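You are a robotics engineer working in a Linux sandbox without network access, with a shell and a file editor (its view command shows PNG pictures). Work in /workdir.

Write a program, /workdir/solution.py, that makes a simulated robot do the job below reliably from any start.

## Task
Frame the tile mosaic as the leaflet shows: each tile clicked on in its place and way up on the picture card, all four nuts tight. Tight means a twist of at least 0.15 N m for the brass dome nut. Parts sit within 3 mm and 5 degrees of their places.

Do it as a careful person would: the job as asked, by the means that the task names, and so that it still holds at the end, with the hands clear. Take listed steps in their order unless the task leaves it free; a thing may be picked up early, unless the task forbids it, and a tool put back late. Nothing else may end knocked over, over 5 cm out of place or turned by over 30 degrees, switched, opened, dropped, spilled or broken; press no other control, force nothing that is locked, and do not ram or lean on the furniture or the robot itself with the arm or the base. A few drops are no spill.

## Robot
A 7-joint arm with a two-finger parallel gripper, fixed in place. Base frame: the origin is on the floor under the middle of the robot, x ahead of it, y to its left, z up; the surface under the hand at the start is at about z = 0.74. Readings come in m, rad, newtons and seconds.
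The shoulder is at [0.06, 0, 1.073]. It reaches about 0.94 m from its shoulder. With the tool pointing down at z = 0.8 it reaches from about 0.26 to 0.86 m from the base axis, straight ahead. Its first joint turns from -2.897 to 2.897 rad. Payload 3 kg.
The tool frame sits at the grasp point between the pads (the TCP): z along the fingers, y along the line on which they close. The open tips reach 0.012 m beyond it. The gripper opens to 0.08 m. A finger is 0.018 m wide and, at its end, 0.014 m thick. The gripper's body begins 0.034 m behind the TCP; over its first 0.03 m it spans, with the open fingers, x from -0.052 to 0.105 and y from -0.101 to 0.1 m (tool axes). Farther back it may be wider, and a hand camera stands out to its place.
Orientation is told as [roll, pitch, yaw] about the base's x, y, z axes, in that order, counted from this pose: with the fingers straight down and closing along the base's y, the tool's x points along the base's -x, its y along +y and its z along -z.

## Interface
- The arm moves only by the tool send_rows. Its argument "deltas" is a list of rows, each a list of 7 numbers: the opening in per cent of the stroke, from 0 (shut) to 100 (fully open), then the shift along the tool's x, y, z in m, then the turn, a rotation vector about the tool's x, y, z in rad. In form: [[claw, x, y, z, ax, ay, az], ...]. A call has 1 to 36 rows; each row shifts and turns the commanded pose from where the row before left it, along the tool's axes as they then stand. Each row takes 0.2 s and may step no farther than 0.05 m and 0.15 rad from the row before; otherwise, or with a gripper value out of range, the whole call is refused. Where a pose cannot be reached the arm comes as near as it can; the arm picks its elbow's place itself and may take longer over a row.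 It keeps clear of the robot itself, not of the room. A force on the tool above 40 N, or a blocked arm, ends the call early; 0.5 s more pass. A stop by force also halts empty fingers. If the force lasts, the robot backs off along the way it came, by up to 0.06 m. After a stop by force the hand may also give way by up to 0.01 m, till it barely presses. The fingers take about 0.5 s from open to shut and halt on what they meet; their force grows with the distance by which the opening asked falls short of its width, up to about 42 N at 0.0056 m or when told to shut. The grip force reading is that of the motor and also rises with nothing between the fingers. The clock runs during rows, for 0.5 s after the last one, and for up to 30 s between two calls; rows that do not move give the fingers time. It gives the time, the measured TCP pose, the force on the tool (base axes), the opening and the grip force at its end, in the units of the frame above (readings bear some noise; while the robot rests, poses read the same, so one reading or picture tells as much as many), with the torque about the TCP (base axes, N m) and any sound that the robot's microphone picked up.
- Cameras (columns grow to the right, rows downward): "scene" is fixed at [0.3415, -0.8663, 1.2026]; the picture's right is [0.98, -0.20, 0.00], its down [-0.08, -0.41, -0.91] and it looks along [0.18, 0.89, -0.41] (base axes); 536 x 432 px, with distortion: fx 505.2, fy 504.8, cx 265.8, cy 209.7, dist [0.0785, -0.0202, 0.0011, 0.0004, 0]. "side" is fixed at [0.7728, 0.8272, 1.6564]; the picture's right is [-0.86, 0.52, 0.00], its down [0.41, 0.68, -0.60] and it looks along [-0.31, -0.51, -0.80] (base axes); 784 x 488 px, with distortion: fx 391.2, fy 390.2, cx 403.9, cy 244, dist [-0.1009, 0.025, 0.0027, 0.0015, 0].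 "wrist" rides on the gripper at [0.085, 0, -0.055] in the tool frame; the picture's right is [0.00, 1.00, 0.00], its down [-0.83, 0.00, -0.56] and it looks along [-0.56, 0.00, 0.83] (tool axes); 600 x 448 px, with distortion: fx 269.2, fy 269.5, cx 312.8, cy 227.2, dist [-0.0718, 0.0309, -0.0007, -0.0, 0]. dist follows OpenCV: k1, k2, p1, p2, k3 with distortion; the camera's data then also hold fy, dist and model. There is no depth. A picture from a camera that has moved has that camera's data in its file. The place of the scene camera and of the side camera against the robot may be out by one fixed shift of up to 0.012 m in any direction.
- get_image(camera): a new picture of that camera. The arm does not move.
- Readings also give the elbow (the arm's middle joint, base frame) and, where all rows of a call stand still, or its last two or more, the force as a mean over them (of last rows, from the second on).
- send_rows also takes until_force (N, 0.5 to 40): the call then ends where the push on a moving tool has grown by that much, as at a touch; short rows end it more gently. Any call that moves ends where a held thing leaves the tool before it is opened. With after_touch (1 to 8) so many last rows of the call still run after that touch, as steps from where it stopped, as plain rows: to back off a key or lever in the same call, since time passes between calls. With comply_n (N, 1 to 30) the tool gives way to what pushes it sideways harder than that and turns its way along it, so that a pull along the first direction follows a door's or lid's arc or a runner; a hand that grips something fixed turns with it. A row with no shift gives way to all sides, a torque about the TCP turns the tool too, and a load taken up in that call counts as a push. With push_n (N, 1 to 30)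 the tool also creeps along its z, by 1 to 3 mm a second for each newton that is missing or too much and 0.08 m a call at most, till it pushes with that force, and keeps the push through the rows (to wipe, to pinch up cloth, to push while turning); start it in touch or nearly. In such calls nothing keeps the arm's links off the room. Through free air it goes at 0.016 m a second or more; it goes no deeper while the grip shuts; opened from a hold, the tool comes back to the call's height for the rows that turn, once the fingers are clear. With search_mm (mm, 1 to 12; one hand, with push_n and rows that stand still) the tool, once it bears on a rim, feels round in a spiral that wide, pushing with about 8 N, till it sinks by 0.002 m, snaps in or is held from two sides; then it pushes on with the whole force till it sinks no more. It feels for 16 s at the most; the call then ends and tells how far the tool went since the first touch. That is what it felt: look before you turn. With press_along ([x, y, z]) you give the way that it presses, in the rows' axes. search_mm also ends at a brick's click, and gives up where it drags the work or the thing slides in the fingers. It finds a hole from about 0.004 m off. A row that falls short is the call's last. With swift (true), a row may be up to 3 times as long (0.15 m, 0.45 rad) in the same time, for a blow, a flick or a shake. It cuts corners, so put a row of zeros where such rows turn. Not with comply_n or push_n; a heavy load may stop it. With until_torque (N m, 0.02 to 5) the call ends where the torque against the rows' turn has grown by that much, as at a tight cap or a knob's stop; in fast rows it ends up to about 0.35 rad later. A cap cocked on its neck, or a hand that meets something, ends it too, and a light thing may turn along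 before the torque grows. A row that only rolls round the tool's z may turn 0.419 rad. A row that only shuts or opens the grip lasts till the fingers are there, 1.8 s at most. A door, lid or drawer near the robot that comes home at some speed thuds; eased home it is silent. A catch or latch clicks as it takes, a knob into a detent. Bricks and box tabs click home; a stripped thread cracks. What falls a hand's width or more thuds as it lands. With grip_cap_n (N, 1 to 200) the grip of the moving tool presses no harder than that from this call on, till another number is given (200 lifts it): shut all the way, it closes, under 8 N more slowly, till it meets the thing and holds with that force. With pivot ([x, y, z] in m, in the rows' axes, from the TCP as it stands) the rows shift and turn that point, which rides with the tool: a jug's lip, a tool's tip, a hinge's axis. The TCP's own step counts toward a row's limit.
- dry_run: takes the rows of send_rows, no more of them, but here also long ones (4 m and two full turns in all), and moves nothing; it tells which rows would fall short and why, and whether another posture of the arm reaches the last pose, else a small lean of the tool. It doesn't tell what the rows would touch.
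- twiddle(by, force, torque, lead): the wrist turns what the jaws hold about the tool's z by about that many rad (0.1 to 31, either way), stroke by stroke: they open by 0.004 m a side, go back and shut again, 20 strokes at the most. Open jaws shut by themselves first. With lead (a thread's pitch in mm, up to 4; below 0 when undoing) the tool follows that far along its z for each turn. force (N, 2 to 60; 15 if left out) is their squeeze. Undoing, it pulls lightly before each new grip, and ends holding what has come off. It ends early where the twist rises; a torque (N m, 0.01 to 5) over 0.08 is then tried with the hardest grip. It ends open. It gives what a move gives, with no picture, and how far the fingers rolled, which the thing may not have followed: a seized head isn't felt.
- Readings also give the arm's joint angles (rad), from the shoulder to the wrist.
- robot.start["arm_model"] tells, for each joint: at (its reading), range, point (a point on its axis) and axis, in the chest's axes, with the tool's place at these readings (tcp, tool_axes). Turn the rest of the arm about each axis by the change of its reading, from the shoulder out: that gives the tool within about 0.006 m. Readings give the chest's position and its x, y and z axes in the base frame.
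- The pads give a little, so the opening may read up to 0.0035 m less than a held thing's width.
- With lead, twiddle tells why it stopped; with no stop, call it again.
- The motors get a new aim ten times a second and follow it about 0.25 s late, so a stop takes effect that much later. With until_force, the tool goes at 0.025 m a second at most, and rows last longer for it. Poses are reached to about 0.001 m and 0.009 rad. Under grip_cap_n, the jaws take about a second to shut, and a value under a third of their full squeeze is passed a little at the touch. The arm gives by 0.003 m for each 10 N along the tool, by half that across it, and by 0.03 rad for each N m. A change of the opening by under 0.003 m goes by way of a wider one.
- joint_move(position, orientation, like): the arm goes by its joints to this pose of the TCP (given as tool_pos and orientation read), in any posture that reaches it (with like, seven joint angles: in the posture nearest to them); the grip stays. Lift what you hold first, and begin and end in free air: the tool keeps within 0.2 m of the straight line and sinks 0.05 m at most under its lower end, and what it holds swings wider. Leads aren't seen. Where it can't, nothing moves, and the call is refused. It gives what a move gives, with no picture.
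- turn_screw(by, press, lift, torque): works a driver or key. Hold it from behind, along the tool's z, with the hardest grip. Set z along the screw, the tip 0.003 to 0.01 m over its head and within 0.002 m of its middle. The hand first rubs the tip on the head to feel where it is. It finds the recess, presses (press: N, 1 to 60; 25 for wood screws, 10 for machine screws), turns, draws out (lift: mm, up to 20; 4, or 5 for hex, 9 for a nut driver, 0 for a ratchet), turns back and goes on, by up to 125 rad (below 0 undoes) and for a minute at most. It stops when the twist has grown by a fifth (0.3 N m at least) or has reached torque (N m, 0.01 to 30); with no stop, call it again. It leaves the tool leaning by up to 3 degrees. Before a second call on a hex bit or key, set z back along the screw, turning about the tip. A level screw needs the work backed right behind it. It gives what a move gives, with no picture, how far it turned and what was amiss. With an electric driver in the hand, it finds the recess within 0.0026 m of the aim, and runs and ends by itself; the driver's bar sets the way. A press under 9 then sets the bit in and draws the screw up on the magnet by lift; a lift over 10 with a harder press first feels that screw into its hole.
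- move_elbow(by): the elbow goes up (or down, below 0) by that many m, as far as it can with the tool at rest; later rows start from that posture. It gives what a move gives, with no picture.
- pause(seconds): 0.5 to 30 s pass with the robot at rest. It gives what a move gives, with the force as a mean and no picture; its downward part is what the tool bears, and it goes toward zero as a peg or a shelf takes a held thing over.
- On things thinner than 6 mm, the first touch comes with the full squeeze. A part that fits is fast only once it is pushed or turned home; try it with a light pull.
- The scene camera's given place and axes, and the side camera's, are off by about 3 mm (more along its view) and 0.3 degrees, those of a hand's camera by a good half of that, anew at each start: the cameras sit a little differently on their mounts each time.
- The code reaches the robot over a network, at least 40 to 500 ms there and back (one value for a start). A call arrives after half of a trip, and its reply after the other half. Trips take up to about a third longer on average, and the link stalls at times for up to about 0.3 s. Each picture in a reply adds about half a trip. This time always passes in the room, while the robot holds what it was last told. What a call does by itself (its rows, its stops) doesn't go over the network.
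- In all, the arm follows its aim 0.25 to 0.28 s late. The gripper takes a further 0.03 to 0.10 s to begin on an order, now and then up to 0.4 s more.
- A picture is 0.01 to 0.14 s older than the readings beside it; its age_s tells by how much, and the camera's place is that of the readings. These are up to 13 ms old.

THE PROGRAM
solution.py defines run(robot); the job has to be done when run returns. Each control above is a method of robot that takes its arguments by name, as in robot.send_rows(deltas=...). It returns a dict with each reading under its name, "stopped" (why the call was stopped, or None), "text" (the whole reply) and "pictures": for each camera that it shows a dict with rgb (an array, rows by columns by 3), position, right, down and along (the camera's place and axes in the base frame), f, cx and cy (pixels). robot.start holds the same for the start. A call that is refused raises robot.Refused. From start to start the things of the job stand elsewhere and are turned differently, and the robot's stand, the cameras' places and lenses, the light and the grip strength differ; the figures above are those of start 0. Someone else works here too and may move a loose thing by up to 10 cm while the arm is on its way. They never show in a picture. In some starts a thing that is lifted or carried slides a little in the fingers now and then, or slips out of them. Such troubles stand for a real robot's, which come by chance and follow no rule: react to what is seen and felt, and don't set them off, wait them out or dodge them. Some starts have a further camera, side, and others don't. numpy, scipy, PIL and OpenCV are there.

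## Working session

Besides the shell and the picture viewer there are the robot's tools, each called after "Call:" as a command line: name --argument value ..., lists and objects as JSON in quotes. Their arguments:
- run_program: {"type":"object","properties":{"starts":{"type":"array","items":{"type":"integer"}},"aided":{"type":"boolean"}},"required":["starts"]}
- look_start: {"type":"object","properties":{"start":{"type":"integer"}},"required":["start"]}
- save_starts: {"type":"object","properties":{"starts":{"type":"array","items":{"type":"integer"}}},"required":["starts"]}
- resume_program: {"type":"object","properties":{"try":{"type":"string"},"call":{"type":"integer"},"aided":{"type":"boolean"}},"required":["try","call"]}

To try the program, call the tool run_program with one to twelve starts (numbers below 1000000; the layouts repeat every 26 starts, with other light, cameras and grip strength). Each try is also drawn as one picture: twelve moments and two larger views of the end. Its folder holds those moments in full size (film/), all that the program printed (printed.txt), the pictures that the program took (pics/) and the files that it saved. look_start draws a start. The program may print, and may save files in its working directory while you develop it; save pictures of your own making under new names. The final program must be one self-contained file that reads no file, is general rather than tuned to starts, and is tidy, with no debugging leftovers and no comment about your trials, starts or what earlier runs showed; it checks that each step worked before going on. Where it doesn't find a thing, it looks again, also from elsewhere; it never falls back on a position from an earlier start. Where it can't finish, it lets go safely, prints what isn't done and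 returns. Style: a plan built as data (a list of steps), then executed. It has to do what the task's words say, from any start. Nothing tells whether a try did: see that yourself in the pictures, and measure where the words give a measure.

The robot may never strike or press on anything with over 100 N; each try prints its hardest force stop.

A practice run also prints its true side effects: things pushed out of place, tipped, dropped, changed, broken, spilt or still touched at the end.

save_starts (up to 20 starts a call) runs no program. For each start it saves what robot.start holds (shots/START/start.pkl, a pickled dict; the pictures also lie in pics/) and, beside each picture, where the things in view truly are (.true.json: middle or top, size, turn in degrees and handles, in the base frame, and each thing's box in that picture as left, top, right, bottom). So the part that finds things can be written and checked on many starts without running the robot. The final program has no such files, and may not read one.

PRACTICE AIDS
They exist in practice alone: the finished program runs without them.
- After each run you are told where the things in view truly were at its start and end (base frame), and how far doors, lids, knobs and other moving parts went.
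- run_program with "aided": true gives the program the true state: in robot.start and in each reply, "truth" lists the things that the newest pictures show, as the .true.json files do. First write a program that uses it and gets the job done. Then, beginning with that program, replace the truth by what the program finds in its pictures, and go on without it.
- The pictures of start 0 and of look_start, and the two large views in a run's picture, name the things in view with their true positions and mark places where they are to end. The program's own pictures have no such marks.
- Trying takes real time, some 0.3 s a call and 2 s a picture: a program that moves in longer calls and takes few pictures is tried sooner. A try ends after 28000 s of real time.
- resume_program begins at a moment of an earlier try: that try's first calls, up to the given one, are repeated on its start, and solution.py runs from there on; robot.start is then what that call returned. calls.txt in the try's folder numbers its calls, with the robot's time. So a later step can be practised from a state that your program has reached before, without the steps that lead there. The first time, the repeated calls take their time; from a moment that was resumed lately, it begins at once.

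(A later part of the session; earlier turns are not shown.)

```bash
cd /workdir && cat src/a_base.py src/d_arm.py
```

```text
"""Frame the tile mosaic: click the tiles on as the picture card shows, lay the rails, tighten the nuts.

All seeing is done with the wrist camera. Things are spotted in top-down resamplings of its pictures and then
measured by fitting their edges. Poses are 4 x 4 matrices; a part's origin is the middle of its underside.
"""
import itertools
from dataclasses import dataclass

import cv2
import numpy as np
from scipy.optimize import linear_sum_assignment
from scipy.spatial.transform import Rotation


# ---------------------------------------------------------------- geometry

def pose(position=(0, 0, 0), turn=(0, 0, 0)):
    """Pose from a position and a rotation vector or matrix."""
    result = np.eye(4)
    result[:3, :3] = turn if np.ndim(turn) == 2 else Rotation.from_rotvec(turn).as_matrix()
    result[:3, 3] = position
    return result


def flat_pose(x, y, z, yaw=0.0):
    return pose((x, y, z), (0, 0, yaw))


def nudge(change):
    return pose(change[:3], change[3:6])


def raised(frame, height):
    return pose((0, 0, height)) @ frame


def inverse(frame):
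    return pose(-frame[:3, :3].T @ frame[:3, 3], frame[:3, :3].T)


def apply(frame, points):
    return np.asarray(points) @ frame[:3, :3].T + frame[:3, 3]


def turn_of(frame):
    return Rotation.from_matrix(frame[:3, :3]).as_rotvec()


def yaw_of(frame):
    return np.arctan2(frame[1, 0], frame[0, 0])


def tilt_of(frame):
    return np.arccos(np.clip(frame[2, 2], -1, 1))


def wrap(angle, period=2 * np.pi):
    return (angle + period / 2) % period - period / 2


def apart(a, b):
    """Horizontal distance between two poses."""
    return np.hypot(*(a[:2, 3] - b[:2, 3]))


def unit(vectors):
    return vectors / (np.linalg.norm(vectors, axis=-1, keepdims=True) + 1e-12)


def lattice(*axes):
    """All combinations of the values given for each coordinate, one to a row."""
    return np.stack(np.meshgrid(*axes, indexing="ij"), -1).reshape(-1, len(axes))


def span(half, step):
    """Values a step apart from -half to half, with zero among them."""
    count = int(round(half / step))
    return np.arange(-count, count + 1) * step


# ---------------------------------------------------------------- the robot

SHOULDER = np.array([0.06, 0.0, 1.073])
ARM_FOLDED, ARM_LENGTH = 0.17, 0.7194       # shoulder to wrist
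WRIST_BACK, WRIST_ASIDE = 0.207, 0.088
ROLL_RANGE = (-2.07, 3.64)          # of the hand about its axis, from where the camera faces the arm
TOOL_DOWN = np.diag([-1.0, 1.0, -1.0])
STROKE = 0.08
TIP, FINGER_WIDTH, FINGER_THICKNESS = 0.012, 0.018, 0.0145
GENTLE_GRIP, FULL_GRIP = 24, 200            # N
GIVE = np.array([0.00015, 0.00015, 0.0003])     # m per N
CAMERA_TILT = 0.597
CAMERA = pose((0.085, 0, -0.055), (0, -CAMERA_TILT, 0)) @ pose(turn=(0, 0, np.pi / 2))
HAND = np.vstack([lattice([-0.035, 0.035], [-0.102, -0.05, 0, 0.05, 0.102], [-0.034, -0.11]),
                  lattice([-0.052, 0.07, 0.105], [-0.03, 0, 0.03], [-0.034, -0.08])])


# ---------------------------------------------------------------- the kit

TABLE_GUESS = 0.74
BOARD_SIZE = (0.39, 0.192, 0.012)
PITCH, STUD_SIDE, SEAT_HEIGHT, STUD_TOP = 0.066, 0.024, 0.018, 0.024
STUDS = [(PITCH * (column - 2), PITCH * (0.5 - row)) for row in range(2) for column in range(5)]
BOLT_X, BOLT_Y, BOLT_TOP = 0.184, 0.085, 0.041
BOLTS = [(-BOLT_X, -BOLT_Y), (BOLT_X, BOLT_Y), (BOLT_X, -BOLT_Y), (-BOLT_X, BOLT_Y)]
TILE_SIDE, TILE_HEIGHT = 0.05, 0.012
RAIL_WIDTH, RAIL_HEIGHT, HOLE_RADIUS = 0.022, 0.02, 0.004
NUT_PROFILE = [(0.0105, 0), (0.0109, 0.0004)] + [(0.0109 * np.cos(a), 0.01 + 0.005 * np.sin(a))
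                                                 for a in np.linspace(0, np.pi / 2, 7)]
THREAD_PITCH, THREAD_LENGTH = 0.001, 0.006


def prism_edges(profile, width, step, bevel):
    """Samples on the bevelled edges of an anticlockwise (x, z) profile drawn out along y.

    Each holds a point, its tangent and the normals of the two faces that meet there.
    """
    corners = [np.array([x, 0, z]) for x, z in profile]
    across = np.array([0, 1.0, 0])
    samples = []

    def add(start, end, normal, other):
        length = np.linalg.norm(end - start)
        for share in np.linspace(0.002 / length, 1 - 0.002 / length, max(2, int(length / step))):
            samples.append([start + share * (end - start) - bevel * (normal + other), unit(end - start), normal, other])

    for before, here, after in zip(np.roll(corners, 1, 0), corners, np.roll(corners, -1, 0)):
        normal, previous = np.cross(across, unit(after - here)), np.cross(across, unit(here - before))
        for side in (-across, across):
            add(here + side * width / 2, after + side * width / 2, normal, side)
        if previous @ (after - here) < 0:
            add(here - across * width / 2, here + across * width / 2, normal, previous)
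    return np.array(samples)


def block_edges(size, step):
    x, z = size[0] / 2, size[2]
    return prism_edges([(-x, 0), (x, 0), (x, z), (-x, z)], size[1], step, 0.0003)


def hole_edges(x, z, up):
    angles = np.linspace(0, 2 * np.pi, 16, endpoint=False)
    return np.array([[(x + HOLE_RADIUS * np.cos(a), HOLE_RADIUS * np.sin(a), z), (-np.sin(a), np.cos(a), 0),
                      (0, 0, up), (0, 0, -up)] for a in angles])


def moved_edges(frame, edges):
    moved = edges @ frame[:3, :3].T
    moved[:, 0] += frame[:3, 3]
    return moved


@dataclass(eq=False)
class Kind:
    """A kind of part: its outer size, its solid as (centre, size) blocks, and its edges (None if it is round)."""
    name: str
    size: tuple
    blocks: list
    edges: np.ndarray
    grip_depths: tuple      # how far below its top the finger tips may take it, the best first
    count: int


def rail_kind(name, length, laps_low):
    end, step, half = length / 2, length / 2 - RAIL_WIDTH, RAIL_HEIGHT / 2
    profile = [(-end, 0), (end, 0), (end, half), (step, half), (step, RAIL_HEIGHT), (-step, RAIL_HEIGHT),
               (-step, half), (-end, half)]
    holes = [hole_edges(x, z, up) for x in (RAIL_WIDTH / 2 - end, end - RAIL_WIDTH / 2)
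             for z, up in ((half, 1), (0, -1))]
    edges = np.vstack([prism_edges(profile, RAIL_WIDTH, 0.005, 0.0001)] + holes)
    if not laps_low:
        edges = moved_edges(pose((0, 0, RAIL_HEIGHT), (np.pi, 0, 0)), edges)
    blocks = [((0, 0, half), (2 * step, RAIL_WIDTH, RAIL_HEIGHT)),
              ((0, 0, half / 2 if laps_low else 1.5 * half), (length, RAIL_WIDTH, half))]
    return Kind(name, (length, RAIL_WIDTH, RAIL_HEIGHT), blocks, edges, (0.011, 0.007), 2)


TILE_SIZE = (TILE_SIDE, TILE_SIDE, TILE_HEIGHT)
TILE = Kind("tile", TILE_SIZE, [((0, 0, TILE_HEIGHT / 2), TILE_SIZE)], block_edges(TILE_SIZE, 0.003), (0.008,), 10)
LONG_RAIL = rail_kind("long rail", BOARD_SIZE[0], laps_low=True)
SHORT_RAIL = rail_kind("short rail", BOARD_SIZE[1], laps_low=False)
RAILS = (LONG_RAIL, SHORT_RAIL)
NUT = Kind("nut", (0.022, 0.022, 0.015), [((0, 0, 0.007), (0.02, 0.02, 0.014))], None, (0.012,), 4)
NUT_SKIN = np.array([(r * np.cos(a), r * np.sin(a), z) for r, z in NUT_PROFILE
                     for a in np.linspace(0, 2 * np.pi, 72, endpoint=False)])
KINDS = (LONG_RAIL, SHORT_RAIL, TILE, NUT)
BOARD_EDGES = block_edges(BOARD_SIZE, 0.008)
STUD_EDGES = block_edges((STUD_SIDE, STUD_SIDE, STUD_TOP - SEAT_HEIGHT), 0.004)


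@dataclass(eq=False)
class Part:
    """A part, its pose, how well a picture bore that out and, for a tile, its cell on the card."""
    kind: Kind
    pose: np.ndarray
    quality: float = 1.0
    cell: int = None

    def moved(self, frame):
        return Part(self.kind, frame @ self.pose, self.quality, self.cell)

    def footprint(self, margin=0.0):
        """Points spread over its underside, made wider by the margin."""
        halves = np.array(self.kind.size[:2]) / 2 + margin
        return apply(self.pose, lattice(*(np.linspace(-half, half, int(half / 0.005) + 2) for half in halves), [0]))

    def solid(self):
        return [(self.pose @ pose(centre), np.array(size) / 2) for centre, size in self.kind.blocks]

    def middle(self):
        return apply(self.pose, (0, 0, self.kind.size[2] / 2))


@dataclass(eq=False)
class Place:
    """Where a part belongs, in the board's frame, and how far above that it first meets its stud or bolts."""
    name: str
    kind: Kind
    seat: np.ndarray
    lead: float
    cell: int = None

    def takes(self, part):
        return part.kind is self.kind and part.cell == self.cell


def distance_to(solid, points):
    """Distance of each point from the nearest of the (pose, half size) blocks."""
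    nearest = np.full(np.shape(points)[:-1], 1.0)
    for frame, half in solid:
        outside = np.maximum(np.abs(apply(inverse(frame), points)) - half, 0)
        nearest = np.minimum(nearest, np.linalg.norm(outside, axis=-1))
    return nearest


def hidden_by(solid, eye, points):
    """Which of the points lie behind one of the blocks, as seen from the eye."""
    hidden = np.zeros(len(points), bool)
    for frame, half in solid:
        local = inverse(frame)
        start = apply(local, eye)
        way = apply(local, points) - start + 1e-12
        low, high = (0.0004 - half - start) / way, (half - 0.0004 - start) / way
        enter, leave = np.minimum(low, high).max(1), np.maximum(low, high).min(1)
        hidden |= (enter < leave) & (enter < 1) & (leave > 0)
    return hidden


# ---------------------------------------------------------------- the arm

class Trouble(Exception):
    """Something went wrong that a fresh attempt may mend."""


def hand_pose(position, yaw, lean=0.0, bank=0.0):
    """A pose of the tool. At yaw 0 the camera is on the side of -x; a lean swings the fingers toward its side."""
    return pose(position, Rotation.from_euler("xyz", (bank, lean, yaw)).as_matrix() @ TOOL_DOWN)


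def hand_angles(tool):
    """Yaw, lean and bank of a pose of the tool."""
    return Rotation.from_matrix(tool[:3, :3] @ TOOL_DOWN).as_euler("xyz")[::-1].copy()


def bearing(point):
    return np.arctan2(point[1] - SHOULDER[1], point[0] - SHOULDER[0])


def unwound(roll):
    middle = np.mean(ROLL_RANGE)
    return middle + wrap(roll - middle)


def roll_of(tool):
    return unwound(hand_angles(tool)[0] - bearing(tool[:3, 3]))


def reach_left(tool):
    """How much of the arm's length the pose leaves to spare; below 0 also where the wrist cannot roll that far."""
    x, y, z = apply(inverse(tool), SHOULDER) + (0, 0, WRIST_BACK)
    stretch = np.hypot(z, np.hypot(x, y) - WRIST_ASIDE)
    roll = unwound(np.arctan2(y, x))
    if not ROLL_RANGE[0] + 0.15 < roll < ROLL_RANGE[1] - 0.15:
        return -1.0
    return min(ARM_LENGTH - stretch, stretch - ARM_FOLDED)


def in_reach(tool, spare=0.007):
    return reach_left(tool) > spare


def route(start, goal, step=0.04):
    """Poses along the straight line to the goal; the wrist rolls the way round that its range allows."""
    first, last = (np.r_[end[:3, 3], roll_of(end), hand_angles(end)[1:]] for end in (start, goal))
    count = max(np.linalg.norm(last[:3] - first[:3]) / step, np.linalg.norm(last[3:] - first[3:]) / 0.12)
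    return [hand_pose(state[:3], state[3] + bearing(state), *state[4:])
            for state in np.linspace(first, last, int(count) + 2)[1:]]


class Arm:
    """Motions of the hand. Each is planned from the pose last read, which takes up what the joints' friction left."""

    def __init__(self, robot):
        self.robot = robot
        self.reading = robot.start
        self.claw = 100.0
        self.clicks = 0     # tiles heard to click on, less those heard to spring off

    @property
    def tool(self):
        return hand_pose(self.reading["tool_pos"], *self.reading["orientation"][::-1])

    @property
    def width(self):
        return self.reading["width"]

    @property
    def force(self):
        return np.array(self.reading.get("mean force", self.reading["force"]))

    def call(self, control, **arguments):
        """Run one of the robot's controls; returns why it stopped early, if it did."""
        try:
            self.reading = getattr(self.robot, control)(**arguments)
        except self.robot.Refused as refusal:
            raise Trouble(f"the robot refused a move ({refusal})") from None
        heard = str(self.reading.get("heard"))
        self.clicks += heard.count("snap") - heard.count("pop")
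        return self.reading["stopped"]

    def still(self, count):
        return [[self.claw, 0, 0, 0, 0, 0, 0]] * count

    def follow(self, poses, rest=0, **options):
        """Pass through the poses, then rest for some rows; returns why it stopped early, if it did."""
        rows = []
        for here, there in zip([self.tool, *poses], poses):
            change = inverse(here) @ there
            count = int(max(np.linalg.norm(change[:3, 3]) / 0.048, np.linalg.norm(turn_of(change)) / 0.145)) + 1
            shift, turn = change[:3, 3] / count, turn_of(change) / count
            rows += [[self.claw, *(shift @ pose(turn=k * turn)[:3, :3]).tolist(), *turn.tolist()] for k in range(count)]
        rows += self.still(rest)
        for first in range(0, len(rows), 36):
            stopped = self.call("send_rows", deltas=rows[first:first + 36], **options)
            if stopped:
                return stopped
        return None

    def move(self, *goals, rest=2, step=0.04):
        """Go through free air to one goal after the other."""
        poses = []
        for start, goal in zip([self.tool, *goals], goals):
            poses += poses[-1:] + route(start, goal, step)
        stopped = self.follow(poses, rest)
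        miss = inverse(self.tool) @ goals[-1]
        if stopped or np.linalg.norm(miss[:3, 3]) > 0.012 or np.linalg.norm(turn_of(miss)) > 0.06:
            raise Trouble(f"the arm fell short ({stopped or 'out of reach'})")

    def settle(self, goal, within=0.0005):
        """Go to a pose nearby and correct the hand's place until it is there."""
        for _ in range(4):
            if (apart(self.tool, goal) < within and abs(self.tool[2, 3] - goal[2, 3]) < 0.0015
                    and abs(wrap(yaw_of(self.tool) - yaw_of(goal))) < 10 * within):
                return
            self.move(goal, step=0.02)

    def sink(self, depth, step, force):
        """Go straight down until the push grows by the force; tells whether it met something."""
        return bool(self.follow(route(self.tool, raised(self.tool, -depth), step), until_force=force))

    def rise(self, height, step=0.01):
        self.move(raised(self.tool, height), rest=0, step=step)

    def roll(self, angle, step, **options):
        """Turn about the tool's axis, following the thread; returns why it stopped early, if it did."""
        count = int(abs(angle) / step) + 1
        row = [self.claw, 0, 0, float(THREAD_PITCH * angle / (2 * np.pi * count)), 0, 0, float(angle / count)]
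        return self.call("send_rows", deltas=[row] * count, **options)

    def set_jaws(self, opening, **options):
        self.claw = float(np.clip(100 * opening / STROKE, 0, 100))
        if self.call("send_rows", deltas=self.still(1), **options):
            self.call("send_rows", deltas=self.still(1))

    def grip(self, force):
        self.set_jaws(0, grip_cap_n=force)

    def picture(self):
        return self.robot.get_image(camera="wrist")["pictures"]["wrist"]
```

```bash
cd /workdir && cat src/g_job.py src/h_plan.py
```

```text
# ---------------------------------------------------------------- the job

SIGHT = unit(np.array([0, -0.15, 1]))       # the camera's ray midway between the picture's top and the fingers
IN_HAND = {TILE: (0.001, 0.0005, 0.001, 0.002, 0.02, 0.003), NUT: (0.001, 0.0005, 0.001, 0, 0, 0),
           SHORT_RAIL: (0.001, 0.0005, 0.001, 0.002, 0.02, 0.01), LONG_RAIL: (0.001, 0.0005, 0.001, 0.002, 0.02, 0.01)}


class Job:
    """The steps of the plan. Each checks its own result and raises Trouble where that is not as it should be."""

    def __init__(self, robot):
        self.arm, self.eye = Arm(robot), Eye()
        self.bench = None
        self.held = None        # the part in the hand, with its pose in the tool's frame
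        self.tight = set()      # places of the nuts that are tight

    # ------------------------------------------------------------ getting about and looking

    def travel(self, goal):
        """Go to a pose above the parts, by a way that keeps the hand and its load clear of the stands."""
        start = self.arm.tool
        load = np.vstack([HAND, self.held.footprint()]) if self.held else HAND
        ways = [[goal]]
        for back, up in ((0.06, 0), (0.12, 0), (0.12, 0.1), (0.2, 0.2)) if self.bench else ():
            shift = pose(self.bench.frame[:3, :3] @ (0, -back, up))
            ways += [[shift @ start, goal], [shift @ goal, goal], [shift @ start, shift @ goal, goal]]

        def clearance(way):
            poses = [step for a, b in zip([start, *way], way) for step in route(a, b)]
            if not all(in_reach(via) for via in way[:-1]):
                return -1.0
            return min(0.015, self.bench.stand_clearance(np.vstack([apply(step, load) for step in poses])))

        self.arm.move(*(max(ways, key=clearance) if self.bench else ways[0]), rest=3)

    def look(self, tool=None):
        if tool is not None:
            self.travel(tool)
        return self.eye.view(self.arm.picture(), self.arm.reading)

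    def viewpoint(self, target, distance, yaw, steepest=0.5):
        """The pose from which the camera looks at the target as steeply as reach and room allow, or None."""
        for lean in np.arange(steepest, -0.7, -0.1):
            turned = hand_pose((0, 0, 0), yaw, lean)
            tool = pose(target - apply(turned @ CAMERA, distance * SIGHT)) @ turned
            if (in_reach(tool, 0.02) and apply(tool, HAND)[:, 2].min() > TABLE_GUESS + 0.12
                    and (not self.bench or self.bench.stand_clearance(apply(tool, HAND)) > 0.03)):
                return tool
        return None

    def looks(self, *aims):
        """A view from each of the viewpoints that can be had, taken only as it is asked for."""
        for aim in aims:
            tool = self.viewpoint(*aim)
            if tool is not None:
                yield self.look(tool)

    def spot_aim(self, x, y, distance, roll=0.0, steepest=0.5, z=0.0):
        """What viewpoint takes, for a point given in the bench's frame."""
        target = apply(self.bench.frame, (x, y, z))
        return target, distance, bearing(target) + roll, steepest

    # ------------------------------------------------------------ getting to know the table

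    def find_board(self):
        first = 0.7 * bearing(self.arm.tool[:3, 3])
        aims = [((SHOULDER[0] + r * np.cos(angle), r * np.sin(angle), TABLE_GUESS), 0.49, angle, 0.35)
                for r in (0.53, 0.68) for angle in (first, 0.7, 0.0, -0.7, -1.4, 1.4)]
        for view in self.looks(*aims):
            board = spot_board(view)
            if board is not None:
                bench = Bench(board)
                if bench.measure_board([view], (0.006, 0.006, 0.006, 0, 0, 0.03), (0.006, 0.004, 0.003, 0.0015, 0.001)) > 0.55:
                    self.bench = Bench(bench.board)
                    return
        raise Trouble("the board is nowhere to be seen")

    def calibrate(self):
        """Find the camera's true mount and the board's pose together, from views all round the board."""
        bench = self.bench
        views = list(self.looks(self.spot_aim(0, -0.02, 0.24, np.pi, 0.35), self.spot_aim(0, -0.02, 0.26, np.pi / 2, 0.1),
                                self.spot_aim(0, -0.02, 0.24, 0, 0.1), self.spot_aim(0, 0, 0.3, 0, -0.4)))
        change, support = fit_edges(views, bench.board_edges(),
                                    lambda x, view: inverse(view.tool @ CAMERA @ nudge(x[6:])) @ bench.board @ nudge(x),
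                                    [0.004] * 3 + [0.0003, 0.0003, 0.01] + [0.002] * 3 + [0.004] * 3,
                                    (0.005, 0.003, 0.002, 0.0015, 0.001, 0.001))
        if len(views) < 3 or support < 0.6:
            raise Trouble("the views of the board do not agree")
        self.eye.mount = CAMERA @ nudge(change[6:])
        self.bench = Bench(bench.board @ nudge(change))
        self.bench.map_table(views)

    def read_picture_card(self):
        ahead = yaw_of(self.bench.frame) + np.pi / 2
        aims = [(apply(self.bench.frame, (x, 0.2, 0.09)), distance, ahead, lean)
                for distance, lean in ((0.3, -0.45), (0.36, -0.25)) for x in (0.19, 0.3, 0.05, -0.2)]
        for view in self.looks(*aims):
            cells = read_card(view)
            if cells:
                self.bench.matcher = TileMatcher(cells)
                return
        raise Trouble("the picture card cannot be read")

    def survey(self):
        """Find all loose parts anew; while some are lacking, look from further places."""
        bench = self.bench
        side = 1 if apply(inverse(bench.frame), self.arm.tool[:3, 3])[0] > 0 else -1
        views = list(self.looks(*(self.spot_aim(side * x, y, 0.45) for x, y in ((0.44, 0), (0, -0.12), (-0.44, 0)))))
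        bench.loose = []
        bench.map_table(views)
        bench.take_stock(views)
        further = self.looks(*(self.spot_aim(side * x, y, 0.36, roll, 0.3) for roll in (1.3, -1.3)
                               for x, y in ((-0.42, -0.08), (0, -0.1), (0.42, -0.08))))
        while any(bench.lacking(kind) for kind in KINDS) and (view := next(further, None)):
            bench.take_stock([view])

    # ------------------------------------------------------------ taking and laying down

    def reach_down(self, part, grasp):
        """Look closely at the part, for it may have been moved, and set the open fingers down as the grasp says."""
        arm, bench = self.arm, self.bench
        others = [other for other in bench.loose if other is not part and apart(other.pose, part.pose) < 0.3]
        views = []
        arm.claw = 100.0
        if part.kind in RAILS:
            across = min((yaw_of(part.pose) + side * np.pi / 2 for side in (1, -1)),
                         key=lambda yaw: abs(wrap(yaw - bearing(part.middle()))))
            views += self.looks((part.middle(), 0.07 + part.kind.size[0] / 2, across, 0.4))
        views.append(self.look(raised(grasp.tool, HOVER)))
        found = measure(views, part, others=others, reaches=(0.007, 0.004, 0.002, 0.001))
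        if measure(views[-1:], found, others=others, reaches=(0.001,)).quality < 0.5 or (
                part.kind is TILE and bench.matcher.contradicts(views[-1], found)):
            bench.loose = []
            raise Trouble(f"the {part.kind.name} does not lie as it did")
        tool = found.pose @ inverse(part.pose) @ grasp.tool
        part.pose = found.pose
        arm.claw = 100 * grasp.opening / STROKE
        arm.settle(raised(tool, 0.024), within=0.001)
        if arm.sink(arm.tool[2, 3] - tool[2, 3], 0.003, 6):
            bench.loose = []
            raise Trouble(f"a finger met something beside the {part.kind.name}")

    def rake(self, part, grasp):
        """Draw the part along the table with the sides of the fingers."""
        arm = self.arm
        self.reach_down(part, grasp)
        blocked = arm.follow(route(arm.tool, pose(grasp.stroke) @ arm.tool, 0.004), until_force=8)
        self.bench.loose = []
        arm.move(pose(-0.003 * unit(grasp.stroke)) @ arm.tool, raised(arm.tool, HOVER), step=0.02)
        if blocked:
            raise Trouble(f"the {part.kind.name} does not slide")

    def take(self, part, grasp):
        """Grip the part and lift it."""
        arm, bench = self.arm, self.bench
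        self.reach_down(part, grasp)
        arm.grip(GENTLE_GRIP)
        if abs(arm.width - part.kind.size[1] + 0.0005) > 0.003:
            bench.loose = []
            raise Trouble(f"the jaws shut to {arm.width:.3f} m, not on the {part.kind.name}")
        if part.kind in RAILS:
            arm.grip(FULL_GRIP)
        bench.loose.remove(part)
        self.held = Part(part.kind, self.centred(part), cell=part.cell)
        arm.move(raised(arm.tool, 0.01), raised(arm.tool, CARRY), rest=0, step=0.015)

    def centred(self, part):
        """The pose, in the tool's frame, that the part has once the jaws have drawn it to their middle."""
        tool = self.arm.tool
        level = flat_pose(*tool[:3, 3], hand_angles(tool)[0])
        lying = inverse(level) @ part.pose
        yaw = yaw_of(lying) - wrap(yaw_of(lying), np.pi / 2) * (part.kind is not NUT)
        return inverse(tool) @ level @ flat_pose(lying[0, 3], 0, lying[2, 3], yaw)

    def measure_held(self, view):
        """Measure how the part sits in the jaws, for it may have slid; tells whether the view bears that out."""
        kind = self.held.kind
        jaws = pose(self.held.pose[:3, 3])
        solid = Part(kind, np.eye(4)).solid() if kind in RAILS else ()

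        def fit(start, reaches):
            def placed(change):
                return jaws @ start @ nudge(change) @ inverse(jaws) @ self.held.pose
            change, support = fit_edges([view], kind.edges, lambda x, view: inverse(self.eye.mount) @ placed(x),
                                        IN_HAND[kind], reaches, solid)
            return Part(kind, placed(change), support, self.held.cell)

        best = fit(np.eye(4), (0.001, 0.0007, 0.0005))
        first = best.quality
        if best.quality < 0.8:
            slid = max((fit(pose((x, 0, z), (0, tip, 0)), (0.003, 0.002, 0.001, 0.0005))
                        for x, z, tip in lattice([0, -0.004, 0.004], [0, 0.004], [0] if kind is NUT else [0, -0.12, 0.12])),
                       key=lambda part: part.quality)
            best = slid if slid.quality > best.quality + 0.1 else best
        change = inverse(jaws) @ best.pose @ inverse(self.held.pose) @ jaws
        print("held", kind.name, change[:3, 3] * 1e3, turn_of(change) * 1e3, round(first, 2), round(best.quality, 2))
        if best.quality > 0.45:
            self.held = best
        return best.quality > 0.45

    def let_go(self):
        """Open the jaws as far as there is room, and draw them up clear of everything."""
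        arm = self.arm
        if np.linalg.norm(arm.force) > 3:
            arm.follow([pose(arm.force * GIVE) @ arm.tool], rest=1)
        width = self.held.kind.size[1]
        roomy = finger_room(self.bench.solid(), arm.tool, width + 0.01).min() > 0.002
        arm.set_jaws(width + (0.01 if roomy else SNUG))
        self.held = None
        arm.move(raised(arm.tool, 0.016), raised(arm.tool, HOVER), rest=3, step=0.01)

    def lay_aside(self):
        """Lay the held part on a free place where it can be taken upright."""
        arm, bench = self.arm, self.bench
        laid = spot_to_lay(bench, self.held, arm.tool)
        if laid is None:
            raise Trouble(f"there is no room to lay the {self.held.kind.name} down")
        known = self.measure_held(self.look(raised(laid @ inverse(self.held.pose), CARRY)))
        held, gap = self.held, 0.008 if known else 0.03
        arm.move(raised(laid @ inverse(held.pose), gap), step=0.02)
        arm.sink(gap + 0.008, 0.0012, 3)
        self.let_go()
        bench.loose = bench.loose + [Part(held.kind, laid, cell=held.cell)] if known else []

    # ------------------------------------------------------------ fitting

    def bring(self, place):
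        """Take a part for the place, by way of a nearer spot if need be. Returns the seat that suits the grip."""
        bench = self.bench
        for _ in range(4):
            if not any(place.takes(part) for part in bench.loose):
                self.survey()
            parts = [part for part in bench.loose if place.takes(part)]
            if not parts:
                raise Trouble(f"no {place.kind.name} for it is to be found")
            options = ([(grasp, part) for part in parts if (grasp := grasp_to_fit(bench, part, place, self.arm.tool))]
                       or [(grasp, part) for part in parts if (grasp := grasp_to_fetch(bench, part))]
                       or [(grasp, part) for part in parts if (grasp := way_to_rake(bench, part))])
            if not options:
                bench.loose = []
                raise Trouble(f"the {place.kind.name} cannot be gripped where it lies")
            grasp, part = min(options, key=lambda pair: pair[0].cost + apart(pair[1].pose, bench.board @ place.seat))
            print("grasp", place.name, grasp.seat is not None, round(grasp.cost, 2), grasp.tool[:3, 3], hand_angles(grasp.tool), grasp.opening)
            if grasp.stroke is not None:
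                self.rake(part, grasp)
                continue
            self.take(part, grasp)
            if grasp.seat is not None:
                return grasp.seat
            self.lay_aside()
        raise Trouble(f"no grip on the {place.kind.name} serves to fit it")

    def set_on(self, seat, lead):
        """Carry the held part over the seat, line it up by sight and lower it until it bears."""
        arm, bench, name = self.arm, self.bench, self.held.kind.name
        view = self.look(raised(bench.board @ seat @ inverse(self.held.pose), CARRY - seat[2, 3]))
        if not self.measure_held(view):
            raise Trouble(f"the {name} does not show in the jaws as it should")
        support = bench.measure_board([view], held=self.held.moved(view.tool))
        print("board", round(support, 2), (inverse(bench.frame) @ bench.board)[:3, 3] * 1e3, yaw_of(inverse(bench.frame) @ bench.board) * 1e3)
        if support < 0.4:
            raise Trouble("the board does not show as it should")
        goal = bench.board @ seat @ inverse(self.held.pose)
        if np.abs(hand_angles(goal)[1:]).max() > 0.12:
            raise Trouble(f"the {name} has turned in the jaws")
        arm.settle(raised(goal, lead + 0.003))
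        for searching in (False, False, True, False, True):
            if searching:
                arm.follow([], rest=3, push_n=6, search_mm=4)
            else:
                arm.sink(arm.tool[2, 3] - goal[2, 3] + 0.003, 0.0012, 6)
            print("left", searching, (arm.tool[:3, 3] - goal[:3, 3]) * 1e3)
            if abs(arm.width - self.held.kind.size[1]) > 0.004:
                raise Trouble(f"the {name} has left the jaws")
            if arm.tool[2, 3] - goal[2, 3] < 0.0018:
                return
        raise Trouble(f"the {name} does not go down into its place")

    def sits_right(self, place, views):
        """Whether one of the views shows the part that is noted for the place, sitting there the right way up."""
        bench = self.bench
        others = [part.moved(bench.board) for other, part in bench.fitted.items() if other is not place]
        part = bench.fitted[place].moved(bench.board)
        for view in views:
            found = measure([view], part, (0.001, 0.001, 0.001, 0.01, 0.01, 0.01), others, (0.002, 0.0015, 0.001))
            miss = inverse(part.pose) @ found.pose
            print("confirm", place.name, round(found.quality, 2), miss[:3, 3] * 1e3, turn_of(miss) * 1e3)
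            if (found.quality > 0.5 and np.linalg.norm(miss[:3, 3]) < 0.003 and np.linalg.norm(turn_of(miss)) < 0.06
                    and not (part.kind is TILE and bench.matcher.contradicts(view, found))):
                return True
        return False

    def views_of(self, point):
        """Views of a point on the board, the first from where the hand is; each measures the board anew."""
        x, y, z = point
        for view in itertools.chain([self.look()], self.looks(*(self.spot_aim(x, y, 0.2, roll, 0.2, z) for roll in (0, 1.5, 3)))):
            self.bench.measure_board([view])
            yield view

    def confirm(self, place, seat):
        """Note the part as fitted if it shows in its seat."""
        bench = self.bench
        bench.fitted[place] = Part(place.kind, seat, cell=place.cell)
        if not self.sits_right(place, self.views_of(seat[:3, 3])):
            del bench.fitted[place]
            raise Trouble(f"the {place.kind.name} does not sit right")

    def put_on(self, place):
        """Bring a part and leave it in its place; a nut stands on the end of its thread."""
        seat = raised(self.bring(place), THREAD_LENGTH if place.kind is NUT else 0)
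        self.set_on(seat, place.lead)
        self.let_go()
        self.confirm(place, seat)
        self.press_tiles()

    def press_tiles(self):
        """While a tile has not clicked or has sprung off, press on the tiles with the finger tips, the nearest first."""
        arm, bench = self.arm, self.bench
        tiles = sorted((bench.board @ place.seat for place in bench.fitted if place.kind is TILE),
                       key=lambda seat: apart(seat, arm.tool))
        for seat in tiles:
            if arm.clicks >= len(tiles):
                break
            print("press", arm.clicks, len(tiles))
            touch = easiest_press(bench, apply(seat, (0, 0, TILE_HEIGHT + TIP)), arm.tool)
            arm.claw = 0.0
            self.travel(raised(touch, 0.035))
            arm.move(raised(touch, 0.005), step=0.015)
            arm.sink(0.012, 0.001, 9)
            arm.rise(0.035, 0.02)
        arm.clicks = len(tiles)

    def turn_nut(self, axis, grip, torque, most):
        """Screw the nut on stroke by stroke, by so many radians at most; tells whether the twist rose to the torque."""
        arm = self.arm
        low, high = widest_stroke(self.bench, axis)
        while most > 0:
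            arm.roll(roll_of(arm.tool) - high, 0.4)
            arm.settle(hand_pose(axis, bearing(axis) + high), within=0.001)
            arm.grip(GENTLE_GRIP)
            if abs(arm.width - NUT.size[1]) > 0.003:
                raise Trouble("the jaws do not find the nut on its bolt")
            if grip != GENTLE_GRIP:
                arm.grip(grip)
            stroke = min(high - low, most)
            stopped = arm.roll(stroke, 0.3 if grip == GENTLE_GRIP else 0.15, until_torque=torque)
            arm.set_jaws(NUT.size[1] + 0.008)
            most -= stroke
            if stopped and "torque" in stopped:
                return True
        return False

    def tighten(self, place):
        """Run the nut down with a gentle grip, then draw it tight with the hardest."""
        arm, bench = self.arm, self.bench
        axis = apply(bench.board @ place.seat, (0, 0, TIP + 0.003))
        over = hand_pose(axis, bearing(axis) + np.clip(roll_of(arm.tool), *widest_stroke(bench, axis)))
        arm.claw = 100 * (NUT.size[1] + 0.008) / STROKE
        self.travel(raised(over, 0.045))
        arm.settle(raised(over, 0.024), within=0.001)
        if arm.sink(arm.tool[2, 3] - axis[2], 0.003, 6) and arm.tool[2, 3] > axis[2] + 0.003:
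            raise Trouble("a finger met the nut")
        self.turn_nut(axis, GENTLE_GRIP, 0.1, 48)
        tight = self.turn_nut(axis, FULL_GRIP, 0.2, 20)
        if tight:
            self.turn_nut(axis, FULL_GRIP, 0.3, 1.5)
        arm.move(raised(arm.tool, HOVER), rest=3, step=0.02)
        self.confirm(place, place.seat)
        if not tight:
            raise Trouble("the nut does not come tight")
        self.tight.add(place)

    def inspect(self):
        """Draw the hand back and look the whole mosaic over."""
        bench = self.bench
        self.press_tiles()
        views = list(self.looks(*(self.spot_aim(x, -0.02, 0.28, 0, 0.2) for x in (-0.1, 0.1))))
        bench.measure_board(views)
        for place in list(bench.fitted):
            if not self.sits_right(place, views):
                self.confirm(place, bench.fitted[place].pose)

    def recover(self):
        """Come back to a state from which any step can begin: the hand empty and above the parts."""
        arm = self.arm
        if self.held and abs(arm.width - self.held.kind.size[1]) > 0.005:
            self.held = None
        if not self.held and arm.claw == 0:
            arm.set_jaws(arm.width + 0.006)
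        if self.bench and arm.tool[2, 3] < self.bench.frame[2, 3] + HOVER:
            arm.rise(self.bench.frame[2, 3] + HOVER + 0.012 - arm.tool[2, 3])
        if self.held:
            self.lay_aside()


# ---------------------------------------------------------------- the plan

ATTEMPTS = 4


def build_plan():
    """The steps in the leaflet's order, each as (what it does, the method of Job, its arguments)."""
    rail_z, nut_z = BOARD_SIZE[2], BOARD_SIZE[2] + RAIL_HEIGHT
    # Every other tile of the bottom row goes first, so that the fingers have room beside as many as may be.
    tiles = [Place(f"tile {cell % 5 + 1} of the {'bottom' if cell > 4 else 'top'} row", TILE,
                   flat_pose(*STUDS[cell], SEAT_HEIGHT), STUD_TOP - SEAT_HEIGHT, cell)
             for cell in (0, 1, 2, 3, 4, 5, 7, 9, 6, 8)]
    rails = [Place(f"the {name} rail", LONG_RAIL, flat_pose(0, y, rail_z), BOLT_TOP - rail_z)
             for name, y in (("top", BOLT_Y), ("bottom", -BOLT_Y))]
    rails += [Place(f"the {name} rail", SHORT_RAIL, flat_pose(x, 0, rail_z, np.pi / 2), BOLT_TOP - rail_z - RAIL_HEIGHT / 2)
              for name, x in (("left", -BOLT_X), ("right", BOLT_X))]
    nuts = [Place(f"the {'top' if y > 0 else 'bottom'} {'right' if x > 0 else 'left'} nut", NUT,
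                  flat_pose(x, y, nut_z), BOLT_TOP - nut_z - THREAD_LENGTH) for x, y in BOLTS]
    return [("find the board", Job.find_board, ()),
            ("calibrate the camera", Job.calibrate, ()),
            ("read the picture card", Job.read_picture_card, ()),
            ("find the parts", Job.survey, ()),
            *[(f"click on {place.name}", Job.put_on, (place,)) for place in tiles],
            *[(f"lay {place.name}", Job.put_on, (place,)) for place in rails],
            *[(f"{verb} {place.name}", action, (place,)) for place in nuts
              for verb, action in (("put on", Job.put_on), ("tighten", Job.tighten))],
            ("look the mosaic over", Job.inspect, ())]


def attempt(job, step):
    """Carry out one step, starting it afresh after trouble; tells whether it got done."""
    what, action, arguments = step
    for _ in range(ATTEMPTS):
        try:
            job.recover()
            action(job, *arguments)
            return True
        except Trouble as trouble:
            print(f"! {what}: {trouble}")
    return False


def run(robot):
    job, plan = Job(robot), build_plan()
    while plan and attempt(job, plan[0]):
        plan.pop(0)
    job.recover()
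    print("! Not done: " + "; ".join(what for what, _, _ in plan) if plan else "! The mosaic is framed.")
```

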